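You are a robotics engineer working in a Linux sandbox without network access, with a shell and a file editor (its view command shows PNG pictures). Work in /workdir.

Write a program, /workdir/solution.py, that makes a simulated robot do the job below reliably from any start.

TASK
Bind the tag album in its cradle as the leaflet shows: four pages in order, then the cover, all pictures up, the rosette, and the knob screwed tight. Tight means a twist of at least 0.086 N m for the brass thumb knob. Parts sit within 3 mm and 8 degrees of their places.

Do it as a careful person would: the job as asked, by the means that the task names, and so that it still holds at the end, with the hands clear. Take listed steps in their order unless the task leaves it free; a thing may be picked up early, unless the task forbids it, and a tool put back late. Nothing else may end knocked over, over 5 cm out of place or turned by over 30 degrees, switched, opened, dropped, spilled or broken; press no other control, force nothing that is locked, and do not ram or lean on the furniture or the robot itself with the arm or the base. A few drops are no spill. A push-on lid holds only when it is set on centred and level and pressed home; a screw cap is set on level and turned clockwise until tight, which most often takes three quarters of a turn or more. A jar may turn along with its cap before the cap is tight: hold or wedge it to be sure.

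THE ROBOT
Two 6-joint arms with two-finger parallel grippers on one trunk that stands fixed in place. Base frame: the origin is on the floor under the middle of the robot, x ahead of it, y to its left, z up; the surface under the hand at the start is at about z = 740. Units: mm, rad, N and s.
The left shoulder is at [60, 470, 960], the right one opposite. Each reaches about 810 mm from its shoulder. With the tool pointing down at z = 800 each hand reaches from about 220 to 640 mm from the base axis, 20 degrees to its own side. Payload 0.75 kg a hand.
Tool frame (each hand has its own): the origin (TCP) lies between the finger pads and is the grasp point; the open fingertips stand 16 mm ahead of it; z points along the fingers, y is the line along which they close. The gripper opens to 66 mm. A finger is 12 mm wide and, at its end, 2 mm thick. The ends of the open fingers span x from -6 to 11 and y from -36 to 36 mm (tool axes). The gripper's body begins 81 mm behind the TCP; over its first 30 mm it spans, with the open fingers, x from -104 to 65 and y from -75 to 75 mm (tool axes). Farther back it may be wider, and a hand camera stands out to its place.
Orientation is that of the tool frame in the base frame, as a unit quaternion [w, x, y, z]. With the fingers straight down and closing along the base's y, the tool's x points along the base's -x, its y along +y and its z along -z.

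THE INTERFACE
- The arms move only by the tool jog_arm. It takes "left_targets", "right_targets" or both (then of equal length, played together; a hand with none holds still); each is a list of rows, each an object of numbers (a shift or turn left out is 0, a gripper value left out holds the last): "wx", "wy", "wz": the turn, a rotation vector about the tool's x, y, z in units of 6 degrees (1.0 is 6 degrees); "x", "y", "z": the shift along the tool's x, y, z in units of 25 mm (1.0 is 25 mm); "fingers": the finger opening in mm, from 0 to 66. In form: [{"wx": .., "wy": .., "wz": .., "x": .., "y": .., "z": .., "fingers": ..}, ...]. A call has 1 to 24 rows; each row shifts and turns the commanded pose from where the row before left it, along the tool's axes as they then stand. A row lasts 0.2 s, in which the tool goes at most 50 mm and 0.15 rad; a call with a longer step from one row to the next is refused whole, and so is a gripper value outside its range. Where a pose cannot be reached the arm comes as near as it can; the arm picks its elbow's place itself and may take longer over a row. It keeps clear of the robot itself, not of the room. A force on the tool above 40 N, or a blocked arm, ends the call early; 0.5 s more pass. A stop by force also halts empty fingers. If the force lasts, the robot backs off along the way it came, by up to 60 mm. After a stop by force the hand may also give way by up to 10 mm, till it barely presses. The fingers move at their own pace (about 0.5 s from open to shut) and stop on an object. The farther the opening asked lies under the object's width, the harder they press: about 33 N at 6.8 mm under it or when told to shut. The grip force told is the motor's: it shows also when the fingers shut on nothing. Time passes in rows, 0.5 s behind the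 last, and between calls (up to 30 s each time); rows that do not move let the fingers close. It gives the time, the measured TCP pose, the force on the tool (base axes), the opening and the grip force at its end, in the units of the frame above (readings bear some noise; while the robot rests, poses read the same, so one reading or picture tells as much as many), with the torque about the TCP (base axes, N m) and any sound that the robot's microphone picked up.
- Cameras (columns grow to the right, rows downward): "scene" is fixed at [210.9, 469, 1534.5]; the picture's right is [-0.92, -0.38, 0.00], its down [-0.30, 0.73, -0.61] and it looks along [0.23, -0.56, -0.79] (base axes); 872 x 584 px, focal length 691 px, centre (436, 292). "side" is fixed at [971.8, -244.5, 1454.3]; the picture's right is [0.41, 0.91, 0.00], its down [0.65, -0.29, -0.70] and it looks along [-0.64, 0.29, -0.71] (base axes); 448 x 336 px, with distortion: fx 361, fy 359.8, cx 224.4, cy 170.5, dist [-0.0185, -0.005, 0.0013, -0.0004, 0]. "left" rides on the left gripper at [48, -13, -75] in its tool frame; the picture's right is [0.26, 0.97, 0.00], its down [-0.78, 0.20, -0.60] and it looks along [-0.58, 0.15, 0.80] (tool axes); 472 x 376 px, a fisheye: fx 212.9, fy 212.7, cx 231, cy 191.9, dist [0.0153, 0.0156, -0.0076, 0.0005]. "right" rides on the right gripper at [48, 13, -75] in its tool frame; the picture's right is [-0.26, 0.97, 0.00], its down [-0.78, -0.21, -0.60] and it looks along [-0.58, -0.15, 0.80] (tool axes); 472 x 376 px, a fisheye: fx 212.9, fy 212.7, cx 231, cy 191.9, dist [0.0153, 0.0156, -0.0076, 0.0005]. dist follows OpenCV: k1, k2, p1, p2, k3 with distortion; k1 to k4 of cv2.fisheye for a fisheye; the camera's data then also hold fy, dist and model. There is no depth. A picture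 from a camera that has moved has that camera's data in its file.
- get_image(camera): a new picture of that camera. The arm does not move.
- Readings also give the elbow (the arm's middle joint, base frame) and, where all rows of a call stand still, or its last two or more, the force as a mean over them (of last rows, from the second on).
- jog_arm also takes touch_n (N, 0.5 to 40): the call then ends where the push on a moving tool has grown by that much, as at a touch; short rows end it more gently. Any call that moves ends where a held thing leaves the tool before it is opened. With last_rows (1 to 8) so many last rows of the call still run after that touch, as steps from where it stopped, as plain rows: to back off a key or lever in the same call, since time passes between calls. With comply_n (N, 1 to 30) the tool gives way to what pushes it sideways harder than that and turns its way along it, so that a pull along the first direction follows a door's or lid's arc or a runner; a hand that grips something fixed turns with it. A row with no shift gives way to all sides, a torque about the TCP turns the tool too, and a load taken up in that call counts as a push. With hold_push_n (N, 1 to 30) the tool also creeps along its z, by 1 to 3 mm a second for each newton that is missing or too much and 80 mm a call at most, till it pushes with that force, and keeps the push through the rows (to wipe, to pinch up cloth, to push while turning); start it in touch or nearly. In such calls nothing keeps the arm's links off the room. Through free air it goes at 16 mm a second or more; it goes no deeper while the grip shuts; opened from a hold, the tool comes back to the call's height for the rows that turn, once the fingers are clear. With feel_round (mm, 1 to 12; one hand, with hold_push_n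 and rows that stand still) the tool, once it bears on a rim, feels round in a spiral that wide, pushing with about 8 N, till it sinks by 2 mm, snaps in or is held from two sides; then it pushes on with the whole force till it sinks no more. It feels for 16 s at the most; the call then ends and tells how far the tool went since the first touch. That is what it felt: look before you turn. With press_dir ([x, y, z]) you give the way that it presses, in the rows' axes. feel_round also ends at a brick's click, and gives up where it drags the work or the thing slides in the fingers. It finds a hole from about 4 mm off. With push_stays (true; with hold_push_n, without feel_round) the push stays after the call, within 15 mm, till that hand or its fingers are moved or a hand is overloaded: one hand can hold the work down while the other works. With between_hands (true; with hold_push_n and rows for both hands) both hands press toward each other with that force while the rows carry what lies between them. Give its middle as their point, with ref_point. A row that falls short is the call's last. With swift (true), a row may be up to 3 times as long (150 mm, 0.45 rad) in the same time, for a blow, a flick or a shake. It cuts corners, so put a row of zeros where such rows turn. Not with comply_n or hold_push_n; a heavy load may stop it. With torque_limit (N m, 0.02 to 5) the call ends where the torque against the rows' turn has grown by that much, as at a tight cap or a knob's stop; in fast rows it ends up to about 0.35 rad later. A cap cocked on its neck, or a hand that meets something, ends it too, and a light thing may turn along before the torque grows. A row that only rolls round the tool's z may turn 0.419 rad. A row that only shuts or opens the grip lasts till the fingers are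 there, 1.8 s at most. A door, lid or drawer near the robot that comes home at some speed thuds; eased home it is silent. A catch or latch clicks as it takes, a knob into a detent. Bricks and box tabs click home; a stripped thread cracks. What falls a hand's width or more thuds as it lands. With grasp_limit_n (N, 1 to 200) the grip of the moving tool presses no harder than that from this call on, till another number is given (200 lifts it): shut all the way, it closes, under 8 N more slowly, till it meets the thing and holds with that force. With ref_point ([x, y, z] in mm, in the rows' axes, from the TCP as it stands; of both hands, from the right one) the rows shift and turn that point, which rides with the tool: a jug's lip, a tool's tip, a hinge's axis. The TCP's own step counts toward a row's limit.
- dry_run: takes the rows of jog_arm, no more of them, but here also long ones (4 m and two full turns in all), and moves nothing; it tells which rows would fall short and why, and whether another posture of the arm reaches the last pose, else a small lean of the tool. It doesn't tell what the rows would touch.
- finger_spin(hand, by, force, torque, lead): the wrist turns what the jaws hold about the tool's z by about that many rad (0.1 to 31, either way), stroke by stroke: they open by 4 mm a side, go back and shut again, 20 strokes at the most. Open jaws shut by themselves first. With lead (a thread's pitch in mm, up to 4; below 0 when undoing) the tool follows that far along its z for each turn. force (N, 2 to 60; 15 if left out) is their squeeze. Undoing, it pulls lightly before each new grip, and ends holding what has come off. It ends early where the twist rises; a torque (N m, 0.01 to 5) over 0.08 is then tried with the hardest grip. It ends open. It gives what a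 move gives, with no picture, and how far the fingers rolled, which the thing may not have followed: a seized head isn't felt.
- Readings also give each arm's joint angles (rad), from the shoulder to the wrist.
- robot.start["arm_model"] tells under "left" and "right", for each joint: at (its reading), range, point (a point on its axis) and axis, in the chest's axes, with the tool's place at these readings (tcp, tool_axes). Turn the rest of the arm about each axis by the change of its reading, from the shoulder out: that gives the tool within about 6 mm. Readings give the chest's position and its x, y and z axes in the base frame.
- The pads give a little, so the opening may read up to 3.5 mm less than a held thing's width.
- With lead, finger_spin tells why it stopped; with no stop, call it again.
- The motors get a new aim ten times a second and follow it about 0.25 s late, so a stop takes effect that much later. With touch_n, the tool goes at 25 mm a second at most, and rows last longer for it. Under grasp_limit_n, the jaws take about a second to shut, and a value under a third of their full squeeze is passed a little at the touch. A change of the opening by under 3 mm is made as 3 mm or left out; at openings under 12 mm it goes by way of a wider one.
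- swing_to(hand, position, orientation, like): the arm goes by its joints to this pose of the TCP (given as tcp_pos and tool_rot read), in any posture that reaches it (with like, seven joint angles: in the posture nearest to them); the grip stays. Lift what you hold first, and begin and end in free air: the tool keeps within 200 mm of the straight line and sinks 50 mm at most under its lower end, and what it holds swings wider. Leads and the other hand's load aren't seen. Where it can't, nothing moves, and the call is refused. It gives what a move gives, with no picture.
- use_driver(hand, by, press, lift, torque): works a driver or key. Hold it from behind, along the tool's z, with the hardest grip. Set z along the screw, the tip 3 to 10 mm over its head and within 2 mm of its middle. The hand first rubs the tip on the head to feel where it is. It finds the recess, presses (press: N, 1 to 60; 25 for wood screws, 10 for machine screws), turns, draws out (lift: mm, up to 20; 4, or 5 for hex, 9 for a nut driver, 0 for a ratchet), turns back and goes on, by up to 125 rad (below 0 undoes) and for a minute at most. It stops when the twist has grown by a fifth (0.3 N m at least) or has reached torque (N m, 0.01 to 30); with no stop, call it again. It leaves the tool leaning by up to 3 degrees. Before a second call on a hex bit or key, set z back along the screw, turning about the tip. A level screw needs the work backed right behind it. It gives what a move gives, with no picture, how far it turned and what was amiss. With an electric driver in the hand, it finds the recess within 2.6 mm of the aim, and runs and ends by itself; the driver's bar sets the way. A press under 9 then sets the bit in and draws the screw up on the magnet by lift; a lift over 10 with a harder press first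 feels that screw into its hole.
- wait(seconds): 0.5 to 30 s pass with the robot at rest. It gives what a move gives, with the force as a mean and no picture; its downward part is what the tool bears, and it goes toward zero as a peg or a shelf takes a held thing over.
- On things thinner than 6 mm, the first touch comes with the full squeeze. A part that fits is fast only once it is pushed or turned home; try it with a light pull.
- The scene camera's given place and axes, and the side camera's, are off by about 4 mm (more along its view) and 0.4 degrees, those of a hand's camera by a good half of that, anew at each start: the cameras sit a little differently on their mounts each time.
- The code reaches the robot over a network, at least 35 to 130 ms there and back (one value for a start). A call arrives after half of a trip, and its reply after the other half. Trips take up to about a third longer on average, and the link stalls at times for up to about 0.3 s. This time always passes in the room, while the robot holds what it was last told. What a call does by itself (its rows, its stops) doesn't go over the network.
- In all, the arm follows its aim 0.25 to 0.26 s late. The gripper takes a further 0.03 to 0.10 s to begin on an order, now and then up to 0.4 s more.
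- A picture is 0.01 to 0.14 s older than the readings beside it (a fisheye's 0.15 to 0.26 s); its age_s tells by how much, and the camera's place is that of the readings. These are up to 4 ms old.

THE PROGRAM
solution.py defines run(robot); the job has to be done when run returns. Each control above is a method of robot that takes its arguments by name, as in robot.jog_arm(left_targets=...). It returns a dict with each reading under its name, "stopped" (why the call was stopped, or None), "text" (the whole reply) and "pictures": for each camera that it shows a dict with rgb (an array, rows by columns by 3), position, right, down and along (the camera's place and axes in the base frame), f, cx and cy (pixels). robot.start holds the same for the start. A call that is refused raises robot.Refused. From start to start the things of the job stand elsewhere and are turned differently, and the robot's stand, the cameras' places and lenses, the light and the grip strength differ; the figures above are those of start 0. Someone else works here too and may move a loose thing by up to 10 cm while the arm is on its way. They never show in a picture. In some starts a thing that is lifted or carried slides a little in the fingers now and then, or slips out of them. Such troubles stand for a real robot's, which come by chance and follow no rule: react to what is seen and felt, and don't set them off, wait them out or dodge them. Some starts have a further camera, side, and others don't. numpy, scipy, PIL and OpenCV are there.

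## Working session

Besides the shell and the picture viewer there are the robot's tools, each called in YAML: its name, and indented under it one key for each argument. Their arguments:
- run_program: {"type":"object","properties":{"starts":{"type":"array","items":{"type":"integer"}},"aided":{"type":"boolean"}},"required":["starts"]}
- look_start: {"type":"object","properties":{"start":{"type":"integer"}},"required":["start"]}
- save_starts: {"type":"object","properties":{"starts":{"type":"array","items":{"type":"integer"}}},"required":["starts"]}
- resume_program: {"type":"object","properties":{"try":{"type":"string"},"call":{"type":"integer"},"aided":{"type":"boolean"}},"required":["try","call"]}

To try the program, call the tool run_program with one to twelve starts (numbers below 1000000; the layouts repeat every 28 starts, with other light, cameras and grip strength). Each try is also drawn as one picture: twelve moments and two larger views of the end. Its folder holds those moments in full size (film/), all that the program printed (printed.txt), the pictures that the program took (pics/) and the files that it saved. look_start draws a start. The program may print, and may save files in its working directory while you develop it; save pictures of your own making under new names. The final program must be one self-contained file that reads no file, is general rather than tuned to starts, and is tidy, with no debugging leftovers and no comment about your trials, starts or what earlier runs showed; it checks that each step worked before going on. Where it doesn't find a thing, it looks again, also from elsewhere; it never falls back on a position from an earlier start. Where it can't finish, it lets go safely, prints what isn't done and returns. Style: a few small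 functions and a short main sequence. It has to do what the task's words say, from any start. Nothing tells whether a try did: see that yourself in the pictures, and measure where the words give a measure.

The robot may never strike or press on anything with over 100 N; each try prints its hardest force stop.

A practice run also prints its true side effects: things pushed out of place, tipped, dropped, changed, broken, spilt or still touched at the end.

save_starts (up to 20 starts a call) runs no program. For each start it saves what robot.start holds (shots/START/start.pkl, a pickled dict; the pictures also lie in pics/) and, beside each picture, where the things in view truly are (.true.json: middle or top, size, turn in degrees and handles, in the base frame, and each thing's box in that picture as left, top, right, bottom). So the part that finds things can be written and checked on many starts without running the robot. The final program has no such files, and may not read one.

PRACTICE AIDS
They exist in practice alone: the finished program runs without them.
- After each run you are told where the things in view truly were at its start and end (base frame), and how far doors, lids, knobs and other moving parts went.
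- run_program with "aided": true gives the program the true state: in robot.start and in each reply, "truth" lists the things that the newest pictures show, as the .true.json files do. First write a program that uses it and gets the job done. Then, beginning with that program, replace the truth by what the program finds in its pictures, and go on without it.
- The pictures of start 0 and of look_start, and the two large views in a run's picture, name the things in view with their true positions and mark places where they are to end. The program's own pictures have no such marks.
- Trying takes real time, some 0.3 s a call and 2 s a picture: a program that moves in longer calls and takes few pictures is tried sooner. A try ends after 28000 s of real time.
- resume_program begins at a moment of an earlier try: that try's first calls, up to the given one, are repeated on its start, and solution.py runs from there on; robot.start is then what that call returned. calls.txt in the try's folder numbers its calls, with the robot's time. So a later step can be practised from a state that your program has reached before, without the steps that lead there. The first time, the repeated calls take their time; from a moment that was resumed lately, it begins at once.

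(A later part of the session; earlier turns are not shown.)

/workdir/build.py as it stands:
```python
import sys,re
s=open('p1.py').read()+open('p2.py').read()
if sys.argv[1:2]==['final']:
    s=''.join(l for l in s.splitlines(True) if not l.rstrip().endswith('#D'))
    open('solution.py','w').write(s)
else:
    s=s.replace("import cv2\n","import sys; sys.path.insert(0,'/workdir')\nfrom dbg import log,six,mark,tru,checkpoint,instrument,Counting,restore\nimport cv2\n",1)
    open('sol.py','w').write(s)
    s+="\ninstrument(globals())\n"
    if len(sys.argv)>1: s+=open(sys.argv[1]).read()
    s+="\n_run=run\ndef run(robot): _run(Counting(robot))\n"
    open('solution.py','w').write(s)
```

```bash
cd /workdir && wc -l p1.py p2.py dbg.py build.py && cat p1.py
```

```text
  420 p1.py
  572 p2.py
   55 dbg.py
   12 build.py
 1059 total
"""Binds the tag album in its cradle: four pages, the cover, the rosette, and the knob screwed tight."""
from dataclasses import dataclass

import cv2
import numpy as np
from numpy.linalg import inv, norm
from scipy.optimize import least_squares
from scipy.spatial.transform import Rotation


class Trouble(Exception):
    """A step did not work out."""


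class Lost(Trouble):
    """The board is not where it was."""


# ---------------------------------------------------------------- geometry (mm, rad; poses are 4 x 4)

def rot(vector):
    return cv2.Rodrigues(np.asarray(vector, float))[0]


def rotvec(matrix):
    return Rotation.from_matrix(matrix).as_rotvec()


def frame(shift=(0, 0, 0), turn=(0, 0, 0)):
    """A pose from a shift and a rotation vector or matrix."""
    pose = np.eye(4)
    pose[:3, :3] = rot(turn) if np.ndim(turn) == 1 else Rotation.from_matrix(turn).as_matrix()
    pose[:3, 3] = shift
    return pose


def spin(angle):
    return frame(turn=(0, 0, angle))


def raised(pose, height):
    return frame((0, 0, height)) @ pose


def apply(pose, points):
    return np.asarray(points, float) @ pose[:3, :3].T + pose[:3, 3]


def gap(start, end):
    """Shift and turn from one pose to another, in the outer frame."""
    return np.r_[end[:3, 3] - start[:3, 3], rotvec(end[:3, :3] @ start[:3, :3].T)]


def line(start, end, step, turn=0.11):
    """Poses along the straight way from start to end."""
    move = gap(start, end)
    count = int(max(norm(move[:3]) / step, norm(move[3:]) / turn)) + 1
    return [frame(start[:3, 3] + move[:3] * k, rot(move[3:] * k) @ start[:3, :3])
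            for k in np.arange(1, count + 1) / count]


def hand_at(point, heading, tilt=0, at=(0, 0, 0)):
    """Fingers down, the camera's side towards heading and lifted by tilt (degrees), tool point at on point."""
    turn = rot((0, 0, np.radians(heading))) @ rot((np.pi, 0, 0)) @ rot((0, np.radians(tilt), 0))
    return frame(point, turn) @ frame(-np.asarray(at, float))


def contour(corners, step=3.0):
    """An outline: points along a polyline, and the way it runs at each."""
    points, ways = [], []
    for a, b in zip(np.array(corners[:-1], float), np.array(corners[1:], float)):
        count = max(2, int(norm(b - a) / step))
        points += [a + (b - a) * (k + 0.5) / count for k in range(count)]
        ways += [(b - a) / norm(b - a)] * count
    return np.array(points), np.array(ways)


def arc(radius, centre=(0, 0, 0), degrees=range(0, 360, 12)):
    angles = np.radians(degrees)
    outward = np.c_[np.cos(angles), np.sin(angles), 0 * angles]
    return centre + radius * outward, np.cross((0, 0, 1), outward)


# ---------------------------------------------------------------- the kit
# A part's frame lies in the middle of its top face, y towards a tag's hole. The board's frame lies
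# on the mat under the middle of the cradle, y towards the post.

MAT_Z = 748.0
HOLE, PIN = np.array([(0, 44, 0), (-31.5, -40, 0)])
BACK_TOP, THREAD_TOP, POST_TOP = 15.0, 35.0, 41.0
TAG = np.array([(27, -57.5), (27, 45.5), (15, 57.5), (-15, 57.5), (-27, 45.5), (-27, -57.5)])
TAG_RIM = contour([(*corner, 0) for corner in [*TAG, TAG[0]]])
TAG_OUTLINES = [TAG_RIM, arc(8.25, HOLE)]
PETALS = tuple(map(np.vstack, zip(*(arc(3.7, apply(spin(np.radians(a)), (8.9, 0, 0)), range(a - 54, a + 55, 18))
                                    for a in range(0, 360, 45)))))

# Colours as warmth, purpleness and lightness, each relative to the mat's.
MAT, PURPLE, ROSE, LABEL = (0, 0, 0), (0.08, 0.1, -0.05), (0.5, 0.17, 0.4), (0.25, 0, 0.6)
EYELET = (0.58, 0, 0.1)


@dataclass(eq=False)
class Part:
    name: str
    colour: tuple
    middle: tuple
    width: float
    thickness: float
    outlines: list

    @property
    def is_tag(self):
        return self.outlines[0] is TAG_RIM

    @property
    def mouth(self):
        """The lower end of the part's hole."""
        return HOLE * self.is_tag - (0, 0, self.thickness)


def page(name, colour, middle=None):
    return Part(name, colour, middle or colour, 54, 2.5, TAG_OUTLINES)


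BACK = Part("back cover", PURPLE, PURPLE, 54, 3, [TAG_RIM])
COVER = Part("front cover", PURPLE, ROSE, 54, 2.8, TAG_OUTLINES)
ROSETTE = Part("rosette", (0.19, 0.01, 0.35), MAT, 25, 2, [PETALS, arc(2.65, degrees=range(0, 360, 30))])
KNOB = Part("knob", (0.85, -0.21, 0.2), MAT, 18.2, 11, [arc(9.1), arc(2.65, degrees=range(0, 360, 24))])
PARTS = [page("pink page", (0.33, 0.16, 0.36)), page("green page", (0.14, -0.05, 0.58)),
         page("blue page", (-0.09, 0.01, 0.49)), page("yellow page", (0.62, -0.13, 0.43), LABEL),
         COVER, ROSETTE, KNOB]


# ---------------------------------------------------------------- pictures

def camera_pose(picture):
    return frame(picture["position"], np.array([picture["right"], picture["down"], picture["along"]]).T)


def sample(image, pixels):
    return cv2.remap(image, np.float32(pixels), None, cv2.INTER_LINEAR)


class View:
    """A picture and the pose of its camera in the base frame."""

    def __init__(self, picture, pose=None, hidden=()):
        self.lens, self.rgb = picture, picture["rgb"].astype(np.float32)
        self.pose = camera_pose(picture) if pose is None else pose
        self.smooth = cv2.GaussianBlur(self.rgb, (0, 0), 0.6)
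        self.clear = np.pad(np.ones(np.subtract(self.rgb.shape[:2], 8), np.float32), 4)
        for points in hidden:
            corners = [np.int32(self.pixels(np.eye(4), points))]
            cv2.fillPoly(self.clear, corners, 0)
            cv2.polylines(self.clear, corners, True, 0, 7)
        self.mat = np.zeros(3)
        tones, clear = self.tones(frame((0, 0, MAT_Z)), (280, 620, -400, 340), 4, 0.5)
        bluish = (clear > 0.9) & (tones[..., 0] < 0.04) & (abs(tones[..., 1] + 0.03) < 0.07) & (tones[..., 2] > 4.1)
        self.mat = np.median(tones[bluish], 0) if bluish.any() else np.array([-0.14, -0.03, 4.85])

    def pixels(self, pose, points):
        """Where points, given in the frame pose, lie in the picture."""
        x, y, z = np.moveaxis(apply(inv(self.pose) @ pose, points), -1, 0)
        lens, k = self.lens, self.lens.get("dist")
        if lens.get("model") == "fisheye":
            radius = np.hypot(x, y) + 1e-9
            angle = np.arctan2(radius, z)
            scale = angle * np.polyval([*k[::-1], 1], angle ** 2) / radius
            u, v = x * scale, y * scale
        else:
            u, v = x / z, y / z
            if k is not None:
                square = np.minimum(u * u + v * v, 1.5)
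                scale = np.polyval([k[4], k[1], k[0], 1], square) + 2 * k[2] * v + 2 * k[3] * u
                u, v = u * scale + k[3] * square, v * scale + k[2] * square
        return np.stack([lens["f"] * u + lens["cx"], lens.get("fy", lens["f"]) * v + lens["cy"]], -1)

    def flatten(self, images, pose, box, size):
        """Images as seen square onto the xy plane of pose, over box (x0, x1, y0, y1), size mm a pixel."""
        x, y = np.meshgrid(np.arange(*box[:2], size), np.arange(*box[2:], size))
        grid = self.pixels(pose, np.stack([x, y, 0 * x], -1))
        return [sample(image, grid) for image in images]

    def tones(self, pose, box, size, blur):
        """Flattened maps of warmth, purpleness and lightness, and of what is in clear view."""
        rgb, clear = self.flatten([self.smooth, self.clear], pose, box, size)
        red, green, blue = cv2.split(np.log(cv2.GaussianBlur(rgb, (0, 0), blur) + 12))
        return np.dstack([red - blue, (red + blue) / 2 - green, (red + green + blue) / 3]) - self.mat, clear

    def shows(self, pose, points):
        return sample(self.clear, self.pixels(pose, points)[None])[0] > 0.9

    def eye(self, pose):
        return apply(inv(pose), self.pose[:3, 3])


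def likeness(tones, colour):
    """From 0 to 1: how much more the tones look like this colour than like the mat, a cover or anything else."""
    def odds(mean):
        spread = 0.22 * np.abs(mean) * (1, 1, 0) + (0.045, 0.025, 0.32)
        return np.exp(-0.5 * (((tones - mean) / spread) ** 2).sum(-1))

    return odds(colour) / (0.03 + sum(map(odds, {colour, MAT, PURPLE})))


def template(part, angle, size):
    """Weights for where a part's own colour, that of its middle (or surroundings) and its eyelet should show."""
    half = (70 if part.is_tag else 22) // size
    v, u = np.mgrid[-half:half + 1, -half:half + 1] * size
    x, y = u * np.cos(angle) + v * np.sin(angle), v * np.cos(angle) - u * np.sin(angle)
    if part.is_tag:
        out = np.max([abs(x) - 27, abs(y) - 57.5, (abs(x) + y - 72.5) / 2 ** 0.5], 0)
        eyelet, middle = np.hypot(x, y - HOLE[1]), np.hypot(x, y + 10) < 10
        inner = (out < 0) & (eyelet > 9) & ((part.middle == part.colour) | (abs(x) > 17) | (abs(y + 10) > 36))
        masks = inner, (out > 0) & (out < 7), middle, (eyelet > 3.5) & (eyelet < 7.5)
    else:
        out = np.hypot(x, y) - part.width / 2
        ring = (out > 1) & (out < 8)
        masks = (out < -1) & (np.hypot(x, y) > 3.5), ring, ring, 0 * ring
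    inner, ring, middle, eyelet = (mask / max(mask.sum(), 1) for mask in masks)
    return np.float32(np.dstack([(0.65 if part.is_tag else 0.75) * (inner - ring), 0.25 * middle, 0.1 * eyelet]))


def spot(view, part, guess, reach, turn=180):
    """Seeks a part by colour and shape in the plane of guess, within reach (x, y) and turn degrees of it.

    Gives a score up to 1 and the rough pose.
    """
    size, margin = (2, 70) if part.is_tag else (1, 22)
    (dx, dy), turn = np.broadcast_to(reach, 2), turn * part.is_tag
    box = -dx - margin, dx + margin + 1, -dy - margin, dy + margin + 1
    tones, clear = view.tones(guess, box, size, 0.8)
    glare, = view.flatten([np.float32(view.smooth.max(2) > 247)], guess, box, size)
    doubt = np.maximum(0.3 * (1 - clear), 0.45 * glare)
    colours = part.colour, part.middle, PURPLE if part is BACK else EYELET
    maps = np.float32(np.dstack([np.maximum(likeness(tones, colour) * clear, doubt) for colour in colours]))
    found = []
    for angle in np.radians(np.arange(-turn, turn + 1, 3 if turn < 45 else 6)):
        _, score, _, (i, j) = cv2.minMaxLoc(cv2.matchTemplate(maps, template(part, angle, size), cv2.TM_CCORR))
        found.append((score, i * size - dx, j * size - dy, angle))
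    score, x, y, angle = max(found)
    return score, guess @ frame((x, y, 0), (0, 0, angle))


def find_edges(view, pose, outline, reach, by_hue=True):
    """Points of an outline, the pixels where its edge is seen near them, and the edge's normals there.

    With by_hue the edge is sought in the blend of colours that best tells inside from outside all along
    the outline, else in the plain contrast at each point.
    """
    points, ways = outline
    at = view.pixels(pose, points)
    along = view.pixels(pose, points + 0.1 * ways) - at
    along /= norm(along, axis=1, keepdims=True)
    across = along[:, ::-1] * (-1, 1)
    steps = np.arange(-reach - 1.5, reach + 1.6, 0.5)
    probes = at[:, None] + steps[:, None] * across[:, None]
    colours = np.mean([sample(view.smooth, probes + k * along[:, None]) for k in (-1, 0, 1)], 0) + 30
    inside, outside = colours[:, 0], colours[:, -1]
    near, far = np.log(inside), np.log(outside)
    if by_hue:
        contrast = np.median(near, 0) - far
        blend = contrast @ inv(np.cov(near.T) + np.cov(far.T) + 0.002 * np.eye(3))
    else:
        contrast, blend = near - far, near - far
    blend /= np.maximum((blend * contrast).sum(1), 0.12 * norm(blend, axis=1))[:, None] + 1e-9
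    profile = np.einsum("psc,pc->ps", colours, 2 * blend / (inside + outside))
    fall, steps = profile[:, :-4] - profile[:, 4:], steps[2:-2]
    peaks = (fall[:, 1:-1] >= fall[:, :-2]) & (fall[:, 1:-1] >= fall[:, 2:]) & (fall[:, 1:-1] > 0.25)
    best = np.argmax(peaks * (fall * np.exp(-0.5 * (steps / reach) ** 2))[:, 1:-1], 1) + 1
    a, b, c = (fall[np.arange(len(best)), best + k] for k in (-1, 0, 1))
    offset = steps[best] + 0.25 * (a - c) / np.minimum(a - 2 * b + c, -1e-9)
    seen = at + offset[:, None] * across
    good = peaks.any(1) & view.shows(pose, points) & (sample(view.clear, seen[None])[0] > 0.9)
    return points[good], seen[good], across[good]


def solve_pose(view, pose, points, seen, normals, prior, spread, slack):
    """The pose near prior that puts points on the pixels seen, as measured along normals; and the misses."""
    def misses(trial):
        return ((view.pixels(trial, points) - seen) * normals).sum(1)

    sigma = np.repeat(spread, 6 // len(spread)).astype(float)
    for _ in range(3):
        miss, off = misses(pose), inv(prior) @ pose
        slope = np.stack([(misses(pose @ frame(d[:3], d[3:])) - miss) / 1e-4 for d in np.eye(6) * 1e-4], 1)
        weighted = slope.T / (1 + (miss / slack) ** 2) ** 2
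        step = np.linalg.solve(weighted @ slope + np.diag(sigma ** -2),
                               -weighted @ miss - np.r_[off[:3, 3], rotvec(off[:3, :3])] / sigma ** 2)
        pose = pose @ frame(step[:3], step[3:])
    return pose, misses(pose)


def fit_outlines(view, prior, outlines, spread, reach, by_hue=False):
    """Fits a thing's outlines to the picture. Gives the share of them that lies on an edge, and its pose."""
    pose = prior
    for width in (*np.geomspace(reach, 3.5, 3), 3, 3, 2, 2):
        edges = zip(*(find_edges(view, pose, outline, width, by_hue or width > 3) for outline in outlines))
        pose, miss = solve_pose(view, pose, *map(np.vstack, edges), prior, spread, max(0.6, width - 2))
    shown = view.shows(pose, np.vstack([points for points, _ in outlines]))
    return (abs(miss) < 0.8).sum() / max(shown.sum(), len(shown) / 2), pose


def measure(view, part, guess, reach=15, turn=18):
    """The exact pose of a part that is expected at guess. A small part is taken to lie in the guessed plane."""
    def fit(prior, tilt, width):
        spread = (10, tilt) if part.is_tag else (5, 5, 0.1, 0.01, 0.01, 0.001 if part is KNOB else 0.2)
        return fit_outlines(view, prior, part.outlines, spread, width, part.colour is PURPLE)

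    fits = [fit(guess, 0.1, 6)]
    if fits[0][0] < 0.9:
        starts = [frame()]
        if part.is_tag:
            starts += [frame((0, 0, 13 * k)) for k in (-1, 1)] + [frame(turn=(0.25 * k, 0, 0)) for k in (-1, 1)]
            starts += [frame(turn=(0, 0.3 * k, 0)) for k in (-1, 1)]
        elif part is ROSETTE:
            starts += [spin(-0.26), spin(0.26)]
        roughs = [spot(view, part, guess @ start, reach, turn)[1] for start in starts]
        roughs += [roughs[0] @ frame((0, y, 0)) for y in (-24, -12, 12, 24) if part.is_tag]
        fits += [fit(fit(rough, 0.01, 8)[1], 0.1, 4) for rough in roughs]
    share, pose = max(fits, key=lambda found: found[0])
    log(f'    measure {part.name} v{getattr(view, "n", 0)} first {fits[0][0]:.2f} best {share:.2f}', six(pose, guess)); mark(view, pose, part)  #D
    if share < 0.5:
        raise Trouble(f"the {part.name} is not where it was expected")
    return pose


def recognise(view, part, pose):
    """Whether what lies at pose has this part's colours, and not rather another's."""
    scores = {other: spot(view, other, pose, 2, 0)[0] for other in [BACK, *PARTS] if other.is_tag == part.is_tag}
    log('    recognise', part.name, np.array(list(scores.values())) * 10)  #D
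    return scores[part] > max(0.3, max(scores.values()) - 0.02)


def crossing(sightings):
    """The point nearest to lines of sight, each given by an eye and a point."""
    ways = [(point - eye) / norm(point - eye) for eye, point in sightings]
    across = [np.eye(3) - np.outer(way, way) for way in ways]
    return np.linalg.solve(sum(across), sum(a @ eye for a, (eye, _) in zip(across, sightings)))


def finger_outlines(opening, length):
    """The fingers' edges in the tool frame, as the hand's camera sees them, from their tips back by length."""
    outlines = []
    for side in (1, -1):
        front, back = np.array([(8.1, side * opening / 2, 16), (-1.3, side * opening / 2, 16)])
        corners = [front + length * np.array([0.21, side * 0.46, -1]), front,
                   back, back + length * np.array([-0.33, side * 0.1, -1])]
        outlines.append(contour(corners[::side], 1.2))
    return outlines


class Grain:
    """A map of the mat's grain, by which a hand's camera finds the board even where a part hides the post."""
    BOX, SIZE, TILE = (-180, 120, -220, 220), 0.6, 36

    def __init__(self, view, board):
        tones, clear = view.tones(board, self.BOX, self.SIZE, 1.5)
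        grey, = view.flatten([view.rgb.mean(2)], board, self.BOX, self.SIZE)
        mat = (clear > 0.9) & (abs(tones - (0, 0, -0.45)) < (0.13, 0.04, 0.8)).all(-1)
        self.mat = cv2.erode(np.float32(mat), np.ones((9, 9)))
        fine, broad = (cv2.GaussianBlur(grey * self.mat, (0, 0), blur)
                       / (cv2.GaussianBlur(self.mat, (0, 0), blur) + 1e-6) for blur in (1, 3.5))
        self.image = np.clip((fine - broad) / (broad + 10), -0.1, 0.1) * self.mat

    def match(self, other, reach):
        """Points of another map, and the points of this one that show the same grain."""
        size, rows = self.TILE, []
        shared = cv2.blur(self.mat * other.mat, (size, size))[size // 2:, size // 2:]
        for y in range(reach, self.image.shape[0] - size - reach, 24):
            for x in range(reach, self.image.shape[1] - size - reach, 24):
                if shared[y, x] < 0.7:
                    continue
                scores = cv2.matchTemplate(self.image[y - reach:y + size + reach, x - reach:x + size + reach],
                                           other.image[y:y + size, x:x + size], cv2.TM_CCOEFF_NORMED)
                _, score, _, (i, j) = cv2.minMaxLoc(scores)
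                if score > 0.45 and 0 < min(i, j) and max(i, j) < 2 * reach:
                    a, b, c = np.array([scores[j, i - 1:i + 2], scores[j - 1:j + 2, i]]).T
                    shift = np.array([i, j]) - reach + 0.5 * (a - c) / np.minimum(a - 2 * b + c, -1e-9)
                    rows.append([(x, y), shift + (x, y)])
        if len(rows) < 10:
            raise Lost("the mat's grain is not in view")
        places = (np.array(rows) + (size - 1) / 2) * self.SIZE + self.BOX[::2]
        return np.pad(places, ((0, 0), (0, 0), (0, 1))).swapaxes(0, 1)

    def locate(self, view, guess):
        """The board's pose as view shows it. What is new in the view is added to the map."""
        board = guess
        for reach, slacks in ((28, (20, 8, 3, 1)), (4, (1, 0.5))):
            theirs, points = self.match(Grain(view, board), reach)
            pairs = np.tile(points, (2, 1)), np.tile(view.pixels(board, theirs), (2, 1))
            normals = np.repeat(np.eye(2), len(points), 0)
            for slack in slacks:
                board, miss = solve_pose(view, board, *pairs, normals, guess, (20, 0.2), slack)
        log(f'    grain v{getattr(view, "n", 0)} tiles {len(points)} miss {np.median(abs(miss)):.2f}', six(board, guess))  #D
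        if np.median(abs(miss)) > 0.5:
            raise Lost("the mat's grain does not match")
        other = Grain(view, board)
        self.image, self.mat = np.where(self.mat > 0, self.image, other.image), np.maximum(self.mat, other.mat)
        return board


def level_board(view, board, other_view, other_board, top):
    """Refines the board's pose in view: its tilt by the grain's parallax, the rest by the rim of the top tag."""
    for _ in range(2):
        other_board = Grain(view, board).locate(other_view, other_board)
        theirs, points = Grain(view, board).match(Grain(other_view, other_board), 4)
        seen = other_view.pixels(other_board, theirs)
        rim, rim_seen, normals = find_edges(view, board, (TAG_RIM[0] + (0, 0, top), TAG_RIM[1]), 3)

        def misses(x):
            change = frame(x[:3], x[3:6] / 100)
            eye, rays = view.eye(board @ change), apply(inv(change), points)
            ground = eye + (rays - eye) * (eye[2] / (eye[2] - rays[:, 2:]))
            parallax = other_view.pixels(other_board @ frame(x[6:9], x[9:] / 100), ground) - seen
            return np.r_[3 * parallax.ravel(), ((view.pixels(board @ change, rim) - rim_seen) * normals).sum(1)]

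        x = least_squares(misses, np.zeros(12), loss="cauchy", f_scale=0.5).x
        board, other_board = board @ frame(x[:3], x[3:6] / 100), other_board @ frame(x[6:9], x[9:] / 100)
    return board
```

```bash
cd /workdir && cat p2.py
```

```text
# ---------------------------------------------------------------- arms

JOINTS = [0, 1, 3, 4, 5, 6]
FRICTION = np.array([2.2, 20, 5, 3, 4, 3]) / 1000
PINCH, TIP = (3, 0, 11), (-1.3, 0, 16)


class Arm:
    """One arm. Its poses are those of the links: the motors' readings plus offsets that its camera has shown."""

    def __init__(self, robot, side):
        self.robot, self.side, self.sign = robot, side, 1 if side == "left" else -1
        self.heading = -90 * self.sign
        model, chest = robot.start["arm_model"][side], np.array(robot.start["chest position"])
        self.zero, self.limits, points, axes = (np.array(model[key], float)[JOINTS]
                                                for key in ("at", "range", "point", "axis"))
        self.points, self.axes = points + chest, axes / norm(axes, axis=1, keepdims=True)
        self.tool = frame(model["tcp"] + chest, np.array(model["tool_axes"]).T)
        self.offset, self.droop, self.way = np.zeros((3, 6))
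        self.friction, self.sliding = FRICTION, False
        self.board = self.grain = self.source = None
        self.read(robot.start)
        self.command = self.pose
        view = View(robot.start["pictures"][side])
        share, tool = fit_outlines(view, self.pose, finger_outlines(self.opening, 22), (3, 0.001), 14, True)
        log(side, 'mount', share, six(tool, self.pose))  #D
        self.mount = inv(tool if share > 0.5 else self.pose) @ view.pose

    def forward(self, joints):
        """The tool's pose and the Jacobian."""
        pose, points, axes = np.eye(4), [], []
        for point, axis, angle in zip(self.points, self.axes, joints - self.zero):
            points.append(apply(pose, point))
            axes.append(pose[:3, :3] @ axis)
            turn = rot(axis * angle)
            pose = pose @ np.block([[turn, (point - turn @ point)[:, None]], [np.eye(4)[3]]])
        pose = pose @ self.tool
        return pose, np.vstack([np.cross(axes, pose[:3, 3] - np.array(points)).T, np.array(axes).T])

    def inverse(self, goal, joints):
        weight = np.repeat([1, 200], 3)
        for _ in range(40):
            pose, slope = self.forward(joints)
            miss, slope = gap(pose, goal) * weight, slope * weight[:, None]
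            if norm(miss) < 0.01:
                return joints
            step = np.linalg.solve(slope.T @ slope + 4 * np.eye(6), slope.T @ miss)
            joints = np.clip(joints + step * min(1, 0.3 / abs(step).max()), *(self.limits.T + self.offset))
        raise Trouble(f"the {self.side} arm cannot reach there")

    def reaches(self, *goals):
        """Whether the hand can go through these poses without stretching the elbow out."""
        pose, joints = self.pose, self.motors + self.offset
        try:
            for goal in goals:
                for pose in line(pose, goal, 100, 0.5):
                    joints = self.inverse(pose, joints)
                if joints[2] < 0.45:
                    return False
        except Trouble:
            return False
        return True

    def read(self, reply):
        """Takes in a reply; the joint and pose readings are merged, as both are noisy."""
        self.opening = reply[self.side + "_gripper_width"]
        joints = np.array(reply[self.side + "_joint angles"])[JOINTS]
        turn = Rotation.from_quat(np.roll(reply[self.side + "_tool_rot"], -1)).as_rotvec()
        pose, slope = self.forward(joints)
        weight = 1 / np.repeat([0.12, 0.001], 3)
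        slope, miss = slope * weight[:, None], gap(pose, frame(reply[self.side + "_tcp_pos"], turn)) * weight
        self.motors = joints + np.linalg.solve(slope.T @ slope + np.eye(6) / 0.0006 ** 2, slope.T @ miss)
        self.reply = reply  #D

    @property
    def pose(self):
        return self.forward(self.motors + self.offset)[0]

    def jog(self, poses, fingers=None, **options):
        """Sends commanded poses as rows. Gives True if a torque limit among the options ended them."""
        steps, last = [], self.command
        for pose in poses:
            for part in line(last, pose, 48, 0.145):
                steps.append(inv(last) @ part)
                last = part
        rows = [dict(zip(("x", "y", "z", "wx", "wy", "wz"),
                         np.r_[step[:3, 3] / 25, np.degrees(rotvec(step[:3, :3])) / 6].tolist())) for step in steps]
        if fingers is not None:
            rows[0]["fingers"] = float(fingers)
        for first in range(0, len(rows), 24):
            try:
                reply = self.robot.jog_arm(**{self.side + "_targets": rows[first:first + 24]}, **options)
            except self.robot.Refused as refusal:
                raise Trouble(refusal) from refusal
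            self.read(reply)
            if reply["stopped"]:
                self.command = self.forward(self.motors)[0]
                if "left the tool" in reply["stopped"]:
                    self.source = None
                if "torque grew" in reply["stopped"]:
                    return True
                raise Trouble(reply["stopped"])
            self.command = np.linalg.multi_dot([self.command, *steps[first:first + 24]])
        return False

    def move(self, *goals, step=30, fingers=None):
        """Moves along straight lines, aiming each joint beyond its goal by the droop and friction it has shown."""
        pose, joints, aims = self.pose, self.motors + self.offset, []
        for goal in goals:
            for pose in line(pose, goal, step):
                before, joints = joints, self.inverse(pose, joints)
                self.way = np.where(abs(joints - before) > 0.0005, np.sign(joints - before), self.way)
                aims.append(joints - self.offset + self.droop + self.way * self.friction)
        self.sliding = False
        self.jog([self.forward(aim)[0] for aim in aims + aims[-1:]], fingers)
        miss = joints - self.offset - self.motors
        self.droop += 0.5 * miss
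        self.friction = (self.friction + 0.25 * self.way * miss).clip(0.5 * FRICTION, 1.5 * FRICTION)
        log('    move', gap(goal, self.pose)[:3], 'miss', miss * 1000, 'way', self.way[1], 'droop', self.droop[1:3] * 1000, 'fr', self.friction[1:3] * 1000)  #D

    def travel(self, goal, fingers=None):
        """Goes to goal by a way that is clear of everything on the board."""
        ends = [raised(pose, max(0, MAT_Z + 72 - pose[2, 3])) for pose in (self.pose, goal)]
        self.move(*ends, goal, fingers=fingers)

    def nudge(self, goal, drop):
        """Lowers the aim a little by the shoulder, while the wrist steers the fingers over goal. Gives the miss.

        The other joints rest, as they would move in jerks.
        """
        pose, slope = self.forward(self.motors + self.offset)
        miss = gap(pose @ frame(PINCH), goal @ frame(PINCH)).clip(-3, 3)
        wanted = 0.7 * miss[0], 0.7 * miss[1], -drop, 0.7 * miss[5]
        aim = self.inverse(self.command, self.motors)
        aim[[1, 3, 4, 5]] += np.linalg.solve(slope[np.ix_([0, 1, 2, 5], [1, 3, 4, 5])], wanted)
        self.jog([self.forward(aim)[0]] * 2)
        return gap(goal @ frame(PINCH), self.pose @ frame(PINCH))

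    def sink(self, goal, step, push=8):
        """Lowers the hand onto goal, until it is there or, bearing on something, lags its aim by push."""
        left, lag, shoulder = gap(goal, self.pose)[2], 0, self.motors[1]
        trace = []  #D
        while left > 1 and lag < (push if self.sliding else 36):
            drop = min(step, left) if self.sliding else 4
            before, left = left, self.nudge(goal, drop)[2]
            lag = max(0, lag + drop - before + left)
            if not self.sliding and self.motors[1] > shoulder + 0.0015:
                self.sliding, lag = True, 0
                trace.append('|')  #D
            trace.append(gap(goal @ frame(PINCH), self.pose @ frame(PINCH))[:3])  #D
        log('    sink', *trace, 'lag', lag)  #D

    def centre(self, goal):
        """Steers the fingers exactly over goal."""
        for _ in range(6):
            if norm(self.nudge(goal, 0)[:2]) < 0.45:
                break
        log('    centred', _, gap(goal @ frame(PINCH), self.pose @ frame(PINCH))[:3])  #D

    def at_ease(self):
        """The commanded pose under which the hand stays where it is and presses on nothing."""
        return self.forward(self.motors + self.droop + 0.25 * self.way * self.friction)[0]

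    def shut(self, force):
        self.jog([self.command] * 7, 0, grasp_limit_n=force)

    def let_go(self, opening):
        """Opens the fingers and lifts them clear."""
        self.jog([self.at_ease()] * 4, opening)
        self.source = None
        self.move(raised(self.pose, 40), step=12)

    def park(self):
        goal = hand_at((330, 390 * self.sign, MAT_Z + 250), 1.25 * self.heading, 10)
        if norm(gap(self.pose, goal)[:3]) > 40:
            self.travel(goal, 66)

    def look(self):
        self.jog([self.command])
        picture = self.robot.get_image(camera=self.side)["pictures"][self.side]
        fingers = [apply(self.pose, points) for points, _ in finger_outlines(self.opening, 80)]
        return View(picture, self.pose @ self.mount, fingers)

    def look_at_board(self):
        view = self.look()
        self.board = self.grain.locate(view, self.board)
        return view

    def learn_offsets(self, seen, rough):
        """Fits the joints' offsets so that the board, seen at one pose, lies level and near its rough pose."""
        def board(offset):
            return self.forward(self.motors + offset)[0] @ in_hand

        in_hand, spread = inv(self.pose) @ seen, (8, 8, 0.2, 0.001, 0.001, 0.01)
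        self.offset = least_squares(lambda x: np.r_[x / 0.03, gap(rough, board(x)) / spread], self.offset).x
        self.board = board(self.offset)


# ---------------------------------------------------------------- the steps

WORK_PLACE = frame((435, 30, MAT_Z))
TILT, FAR_TILT = 20, 35


class Bench:
    """The robot's arms and how far the job has got: the album's top tag, and how the board has been slid."""

    def __init__(self, robot):
        self.robot, self.arms = robot, (Arm(robot, "left"), Arm(robot, "right"))
        self.board, self.top = frame((490, -40, MAT_Z)), BACK
        self.slider, self.slid = None, np.zeros(3)
        self.threader = None

    def make_room(self, arm=None):
        for other in self.arms:
            if other is not arm:
                other.park()


def seat_of(part):
    """The pose of a part in the bound album, in the board's frame."""
    below = PARTS[:PARTS.index(part) + 1] if part in PARTS else []
    return frame(HOLE * (not part.is_tag) + (0, 0, BACK_TOP + sum(each.thickness for each in below)))


def find(bench, part, guess, reach, turn, first):
    """The rough pose of a part near guess: from the fixed cameras, else from the hands' above the board."""
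    sources = [(camera, None) for camera in ("scene", "side") if camera in bench.robot.start["pictures"]]
    sources += [(arm, y) for y in (40, 170) for arm in bench.arms]
    found = []
    for source, y in sources[first:] + sources[:first]:
        bench.make_room(source)
        if y is None:
            view = View(bench.robot.get_image(camera=source)["pictures"][source])
        else:
            above = min(bench.board[0, 3], 470) - 50, bench.board[1, 3] / 2 + y * source.sign, MAT_Z + 190
            source.travel(hand_at(above, source.heading, 30), 66)
            view = source.look()
        found.append(spot(view, part, guess, reach, turn))
        log('  find', part.name, getattr(source, 'side', source), found[-1][0], six(found[-1][1], bench.board))  #D
        if found[-1][0] > 0.6:
            break
    score, pose = max(found, key=lambda each: each[0])
    if score < 0.4:
        raise Trouble(f"the {part.name} is nowhere to be seen")
    return pose


def calibrate(bench, arm, tilt):
    """Teaches an arm its joints' offsets and the mat's grain from two looks at the album's top tag."""
    def look_from(point, reach):
        arm.travel(arm.board @ seat @ hand_at(point, arm.heading, tilt), 66)
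        view = arm.look()
        _, rough = spot(view, bench.top, arm.board @ seat, reach, 15)
        return view, measure(view, bench.top, rough) @ inv(seat)

    bench.make_room(arm)
    arm.board, arm.grain, seat = bench.board, None, seat_of(bench.top)
    far_view, far_board = look_from((0, 22 * arm.sign, 90), 55)
    arm.learn_offsets(far_board, bench.board)
    view, seen = look_from((0, 0, 50), 20)
    seen = level_board(view, seen, far_view, far_board, seat[2, 3])
    log('  levelled', six(seen, arm.board))  #D
    arm.learn_offsets(seen, bench.board)
    arm.grain = Grain(view, seen)
    log(arm.side, 'offsets', arm.offset * 1000, 'board', six(arm.board, bench.board))  #D


def slide_board(bench, shift):
    """Slides the board over the table by the near pin of its cradle."""
    def hold(height=0):
        pin = PIN + (0, 0, max(22, seat_of(bench.top)[2, 3] + 0.5) + height)
        return hand_at(apply(arm.board, pin), arm.heading, FAR_TILT, TIP)

    arm = bench.slider
    bench.make_room(arm)
    arm.travel(hold(45), 26)
    arm.look_at_board()
    arm.move(hold(20), step=12)
    arm.look_at_board()
    arm.sink(hold(), 4)
    arm.shut(200)
    goal = frame(shift) @ hold()
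    for _ in range(14):
        if not 3 < arm.opening < 11:
            raise Trouble("the fingers do not hold the cradle's pin")
        before, pin = arm.pose, hold()
        arm.move(raised(line(pin, goal, 35)[0], -2), step=5)
        arm.board = frame(gap(before, arm.pose)[:3] * (1, 1, 0)) @ arm.board
        arm.look_at_board()
        bench.slid += gap(pin, hold())[:3] * (1, 1, 0)
        log('  slid', bench.slid, 'hand', gap(hold(), arm.pose)[:3], arm.reply[arm.side + '_force'], arm.opening)  #D
        if norm(gap(hold(), goal)[:2]) < 4:
            return arm.let_go(26)
    raise Trouble("the board does not slide")


def prepare(bench, attempt):
    """Finds the board, draws it to where both arms reach the post with ease, and calibrates them on it."""
    def find_board(guess):
        below = frame((0, 0, -seat_of(bench.top)[2, 3]))
        bench.board = find(bench, bench.top, guess @ inv(below), (120, 160), 18, attempt) @ below

    find_board(bench.board)
    if norm(gap(bench.board, WORK_PLACE)[:2]) > (40 if bench.slider else 25):
        bench.slider = bench.slider or bench.arms[int(bench.board[1, 3] < 10)]
        calibrate(bench, bench.slider, FAR_TILT)
        slide_board(bench, gap(bench.slider.board, WORK_PLACE)[:3])
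        find_board(WORK_PLACE)
    for arm in bench.arms:
        calibrate(bench, arm, TILT)


def sight(arm, part, guess, reach):
    """A look at a small part: the view and, like guess in the board's frame, the part's pose and the eye."""
    view = arm.look_at_board()
    pose = measure(view, part, spot(view, part, arm.board @ guess, reach)[1])
    if not recognise(view, part, pose):
        raise Trouble(f"that is not the {part.name}")
    return view, inv(arm.board) @ pose, view.eye(arm.board)


def examine(arm, part, rough, reach=40):
    """Looks at a part from close above, a small part from two sides. Gives its pose and the last view."""
    def look_from(shift):
        goals = [hand_at(rough[:3, 3] + shift, arm.heading, tilt) for tilt in (TILT, FAR_TILT)]
        arm.travel(goals[0] if arm.reaches(goals[0]) else goals[1], 66)

    if part.is_tag:
        look_from((0, 0, 70))
        view = arm.look()
        pose = measure(view, part, spot(view, part, frame(rough[:3, 3]), reach)[1])
        if not recognise(view, part, pose):
            raise Trouble(f"that is not the {part.name}")
        return pose, view
    look_from((20, 0, 75))
    _, far, far_eye = sight(arm, part, frame(apply(inv(arm.board), rough[:3, 3])), reach)
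    rough = arm.board @ far
    look_from((-15, 0, 50))
    view, near, eye = sight(arm, part, far, 12)
    point = crossing([(far_eye, far[:3, 3]), (eye, near[:3, 3])])
    log('    crossing', point)  #D
    return arm.board @ frame(point, rotvec(near[:3, :3]) * (0, 0, 1)), view


def grasps(arm, part, pose, view):
    """Poses of the hand on a part, in the part's frame; first those with bare mat under both fingers."""
    def cost(option):
        tilt, turn = option
        fingers = [pose @ spin(np.radians(turn)) @ frame((side * (part.width / 2 + 11), 0, 0)) for side in (-1, 1)]
        bare = [likeness(view.tones(finger, (-6, 7, -8, 9), 1, 1)[0] * (1, 1, 0.3), MAT).mean() for finger in fingers]
        return max(2 - sum(bare), 0.3) + abs(turn) / 900 + (tilt != TILT) * 0.15

    turns = [0] if part.is_tag else [0, 45, -45, 90, -90] if part is ROSETTE else [0, 30, -30, 60, -60, 90, -90]
    options = sorted(((tilt, turn) for tilt in (TILT, 5) for turn in turns), key=cost)
    log('    crowding', [(o, round(cost(o), 2)) for o in options[:5]])  #D
    return [hand_at((0, 0, -min(part.thickness / 2, 2.5)), arm.heading + turn, tilt, PINCH) for tilt, turn in options]


def pick(arm, part, pose, grasp):
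    """Takes a part and lifts it. Gives its pose in the hand."""
    arm.travel(raised(pose @ grasp, 35), min(66, part.width + 16))
    arm.move(raised(pose @ grasp, 16), step=10)
    if part.is_tag:
        pose = measure(arm.look(), part, pose)
    else:
        on_board, view = inv(arm.board) @ pose, arm.look_at_board()
        pose = measure(view, part, arm.board @ on_board, 8)
    floor = min(0, apply(inv(arm.board), pose[:3, 3])[2] - part.thickness)
    depth = floor - apply(inv(arm.board) @ pose @ grasp, TIP)[2]
    goal = raised(pose @ grasp, max(0, depth - 2.5))
    arm.sink(goal, 3.5)
    arm.shut(18)
    log('    grip', arm.opening, arm.reply[arm.side + '_grip_force'], gap(goal, arm.pose)[:3], 'depth', depth)  #D
    if abs(arm.opening - part.width) > 4:
        raise Trouble(f"the fingers missed the {part.name}")
    held, arm.source = inv(arm.pose) @ pose, arm.pose
    arm.move(raised(arm.pose, 45), step=15)
    return inv(arm.pose) @ measure(arm.look(), part, arm.pose @ held)


def thread(arm, part, held):
    """Lowers a held part over the post and lets it go a little above its seat."""
    def goal(height):
        mouth = frame(HOLE + (x, y, height), (-0.035 * part.is_tag, 0, 0))
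        return arm.board @ mouth @ frame(-part.mouth) @ inv(held)

    def check():
        nonlocal held
        pose = measure(arm.look_at_board(), part, arm.pose @ held, 8)
        held = inv(arm.pose) @ pose
        log('    mouth', apply(inv(arm.board) @ pose, part.mouth) - HOLE, six(pose, arm.board)[3:])  #D
        return apply(inv(arm.board) @ pose, part.mouth) - HOLE

    for x, y in (0, 0), (0, 0), (0, 1), (1, 0), (0, -1), (-1, 0):
        arm.travel(goal(POST_TOP + 26))
        check()
        arm.move(goal(POST_TOP + 16), step=6)
        arm.sink(goal(POST_TOP + 4.5), 2.5)
        check()
        arm.centre(goal(POST_TOP))
        arm.sink(goal(THREAD_TOP), 2, 7)
        mouth = check()
        if mouth[2] < POST_TOP - 3 and norm(mouth[:2]) < 2.5:
            break
        log('    MISSED')  #D
    else:
        raise Trouble(f"the {part.name} does not go over the post")
    if part.is_tag:
        x, y = (mouth[:2] + (x, y)) / 2
        arm.sink(goal(max(seat_of(part)[2, 3] + 2.5, 24)), 2, 5)
    arm.let_go(part.width + 10)


def press_home(arm, tag, near=HOLE):
    """Sees that a tag lies flat on the stack and that in the cradle; an end that does not is pressed and rubbed in."""
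    seat, ends = seat_of(tag), np.array([near, (0, -30, 0)])
    for presses in range(5):
        arm.travel(arm.board @ seat @ hand_at((0, 0, 50), arm.heading, TILT, PINCH), 66)
        view = arm.look_at_board()
        pose = measure(view, tag, arm.board @ seat, 6, 6)
        head, tail = offs = apply(inv(arm.board @ seat) @ pose, ends) - ends
        log('  seated', six(pose, arm.board @ seat), 'hole', head, 'tail', tail); tru(arm.robot, tag.name, 'back')  #D
        if norm(head[:2]) > 7 or head[2] + seat[2, 3] > POST_TOP + 1 or not recognise(view, tag, pose):
            raise Trouble(f"the {tag.name} is not on the post")
        if norm(head[:2]) < 1.8 and max(head[2], tail[2]) < 1.6:
            return
        end = int(tail[2] > head[2] + 1)
        shift = offs[end] * (1, 1, 0)
        tips = arm.board @ seat @ hand_at(ends[end] + shift + (0, 1, -4), arm.heading, TILT, TIP)
        arm.move(raised(tips, POST_TOP + 14 - seat[2, 3]), step=12, fingers=15)
        arm.sink(tips, 3, 6)
        arm.jog([frame(point - shift) @ arm.command for point in [*arc(3.5, degrees=range(0, 540, 45))[0], 0]])
        log('    wiggled', gap(tips, arm.pose)[:3], arm.reply[arm.side + '_force'])  #D
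        arm.let_go(15)
    raise Trouble(f"the {tag.name} does not lie flat")


def height_on_post(arm, part):
    """Checks that a small part sits on the post. Gives how far above its seat it is."""
    pose, _ = examine(arm, part, arm.board @ raised(seat_of(part), 2), 6)
    off = inv(arm.board @ seat_of(part)) @ pose
    log('  on post', six(off)); tru(arm.robot, part.name)  #D
    if norm(off[:2, 3]) > 2.5 or off[2, 3] > 8.5:
        raise Trouble(f"the {part.name} is not on the post")
    return off[2, 3]


def confirm(bench, arm, part):
    if part.is_tag:
        press_home(arm, part)
        bench.top = part
    else:
        height_on_post(arm, part)
    bench.threader = None


def add(bench, attempt, part):
    """Finds a part, takes it with an arm that reaches both it and the post, and puts it on the post."""
    if bench.threader:
        arm, bench.threader = bench.threader, None
        bench.make_room(arm)
        return confirm(bench, arm, part)
    rough = find(bench, part, bench.board @ frame((-40, 0, 12)), (230, 380), 180, attempt)
    places = rough[:2, 3], (bench.board @ seat_of(part))[:2, 3]
    for arm in sorted(bench.arms, key=lambda arm: max(norm(place - arm.points[0, :2]) for place in places)):
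        bench.make_room(arm)
        pose, view = examine(arm, part, rough)
        for grasp in grasps(arm, part, pose, view):
            take, give = pose @ grasp, arm.board @ seat_of(part) @ grasp
            if arm.reaches(raised(take, 45), take, raised(give, 45), give):
                held = pick(arm, part, pose, grasp)
                bench.threader = arm
                thread(arm, part, held)
                return confirm(bench, arm, part)
    raise Trouble(f"no hand reaches the {part.name}")


def stroke(arm, speed, torque):
    """Grips the knob afresh and turns it by speed (rad a row) under a light push. Tells if the torque was met."""
    def grip(height=0):
        return arm.board @ hand_at(HOLE + (0, 0, 33.5 + height), 240, 0, (1.5, 0, 16))

    off = gap(grip(), arm.pose)
    if norm(off[:2]) > 4 or abs(off[2]) > 2.5:
        arm.travel(grip(28), 28)
        arm.look_at_board()
        arm.move(grip(15), step=8)
        arm.sink(grip(), 3)
        arm.jog([arm.at_ease()])
        log('  arrived', gap(grip(), arm.pose)[:3])  #D
    if norm(gap(grip(), arm.pose)[:2]) > 1.2:
        arm.centre(grip())
    start = arm.command
    arm.shut(200)
    if abs(arm.opening - KNOB.width) > 3:
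        raise Trouble("the fingers missed the knob")
    gripped = gap(grip(), arm.pose)[:3]  #D
    arm.jog([raised(start, -7)])
    met = arm.jog([raised(start, -7) @ spin(speed * row) for row in range(1, 24)], torque_limit=torque)
    turned = start @ spin(rotvec((inv(start) @ arm.command)[:3, :3])[2])
    log('  stroke', speed, torque, met, 'turn', rotvec((inv(start) @ arm.command)[:3, :3])[2], gripped, apply(inv(arm.board) @ arm.pose, (0, 0, 16)) - HOLE, arm.opening, arm.reply['left_grip_force']); tru(arm.robot, 'knob', 'rosette', 'back')  #D
    arm.jog([turned] * 4, 28)
    arm.jog(line(turned, start, 48, 0.14))
    return met


def tighten(bench, attempt):
    """Turns the knob down until it bears, then on in slow strokes until it withstands a firm twist."""
    arm, tight = bench.arms[0], 0
    bench.make_room(arm)
    if not any(stroke(arm, 0.13, 0.04) for _ in range(22)):
        raise Trouble("the knob turns without bearing")
    for _ in range(8):
        stroke(arm, 0.008, 0.16)
        tight += stroke(arm, 0.008, 0.105)
        if tight == 2:
            break
    else:
        raise Trouble("the knob does not withstand the twist")
    arm.let_go(28)
    if height_on_post(arm, KNOB) > 3:
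        raise Trouble("the knob is not down")
    press_home(arm, COVER, (0, 14, 0))


def return_board(bench, attempt):
    if norm(bench.slid) > 10:
        slide_board(bench, -bench.slid)


def put_back(arm):
    """Sets down what the hand holds where it came from, or else lets go and lifts the hand clear."""
    if arm.source is not None and arm.opening > 10:
        arm.travel(raised(arm.source, 20))
        arm.sink(arm.source, 4)
    if arm.pose[2, 3] < MAT_Z + 65 or arm.source is not None:
        arm.let_go(min(66, arm.opening + 12))


def persist(bench, step, *arguments):
    """Does a step, and again after trouble, with the hands emptied and clear. Tells whether it worked."""
    for attempt in range(8):
        try:
            if attempt:
                for arm in bench.arms:
                    put_back(arm)
            if any(arm.grain is None for arm in bench.arms):
                prepare(bench, attempt % 4)
            step(bench, attempt % 4, *arguments)
            return True
        except Trouble as trouble:
            print("Trouble:", trouble)
            log('TROUBLE', trouble)  #D
            if isinstance(trouble, Lost) and attempt:
                bench.arms[0].grain = None
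    return False


def run(robot):
    bench = Bench(robot)
    steps = [(f"put on the {part.name}", add, part) for part in PARTS] + [("screw the knob tight", tighten)]
    while steps and persist(bench, *steps[0][1:]):
        steps.pop(0)
        log('=====', steps[0][0].split(' the ')[1] if steps else 'return', max(a.reply['time_s'] for a in bench.arms)); checkpoint(robot, 'return' if not steps else 'screw' if len(steps) == 1 else steps[0][2].name, bench)  #D
    if not persist(bench, return_board):
        steps.append(("slide the board back",))
    persist(bench, lambda *_: bench.make_room())
    for name, *_ in steps:
        print("Not done:", name)
```

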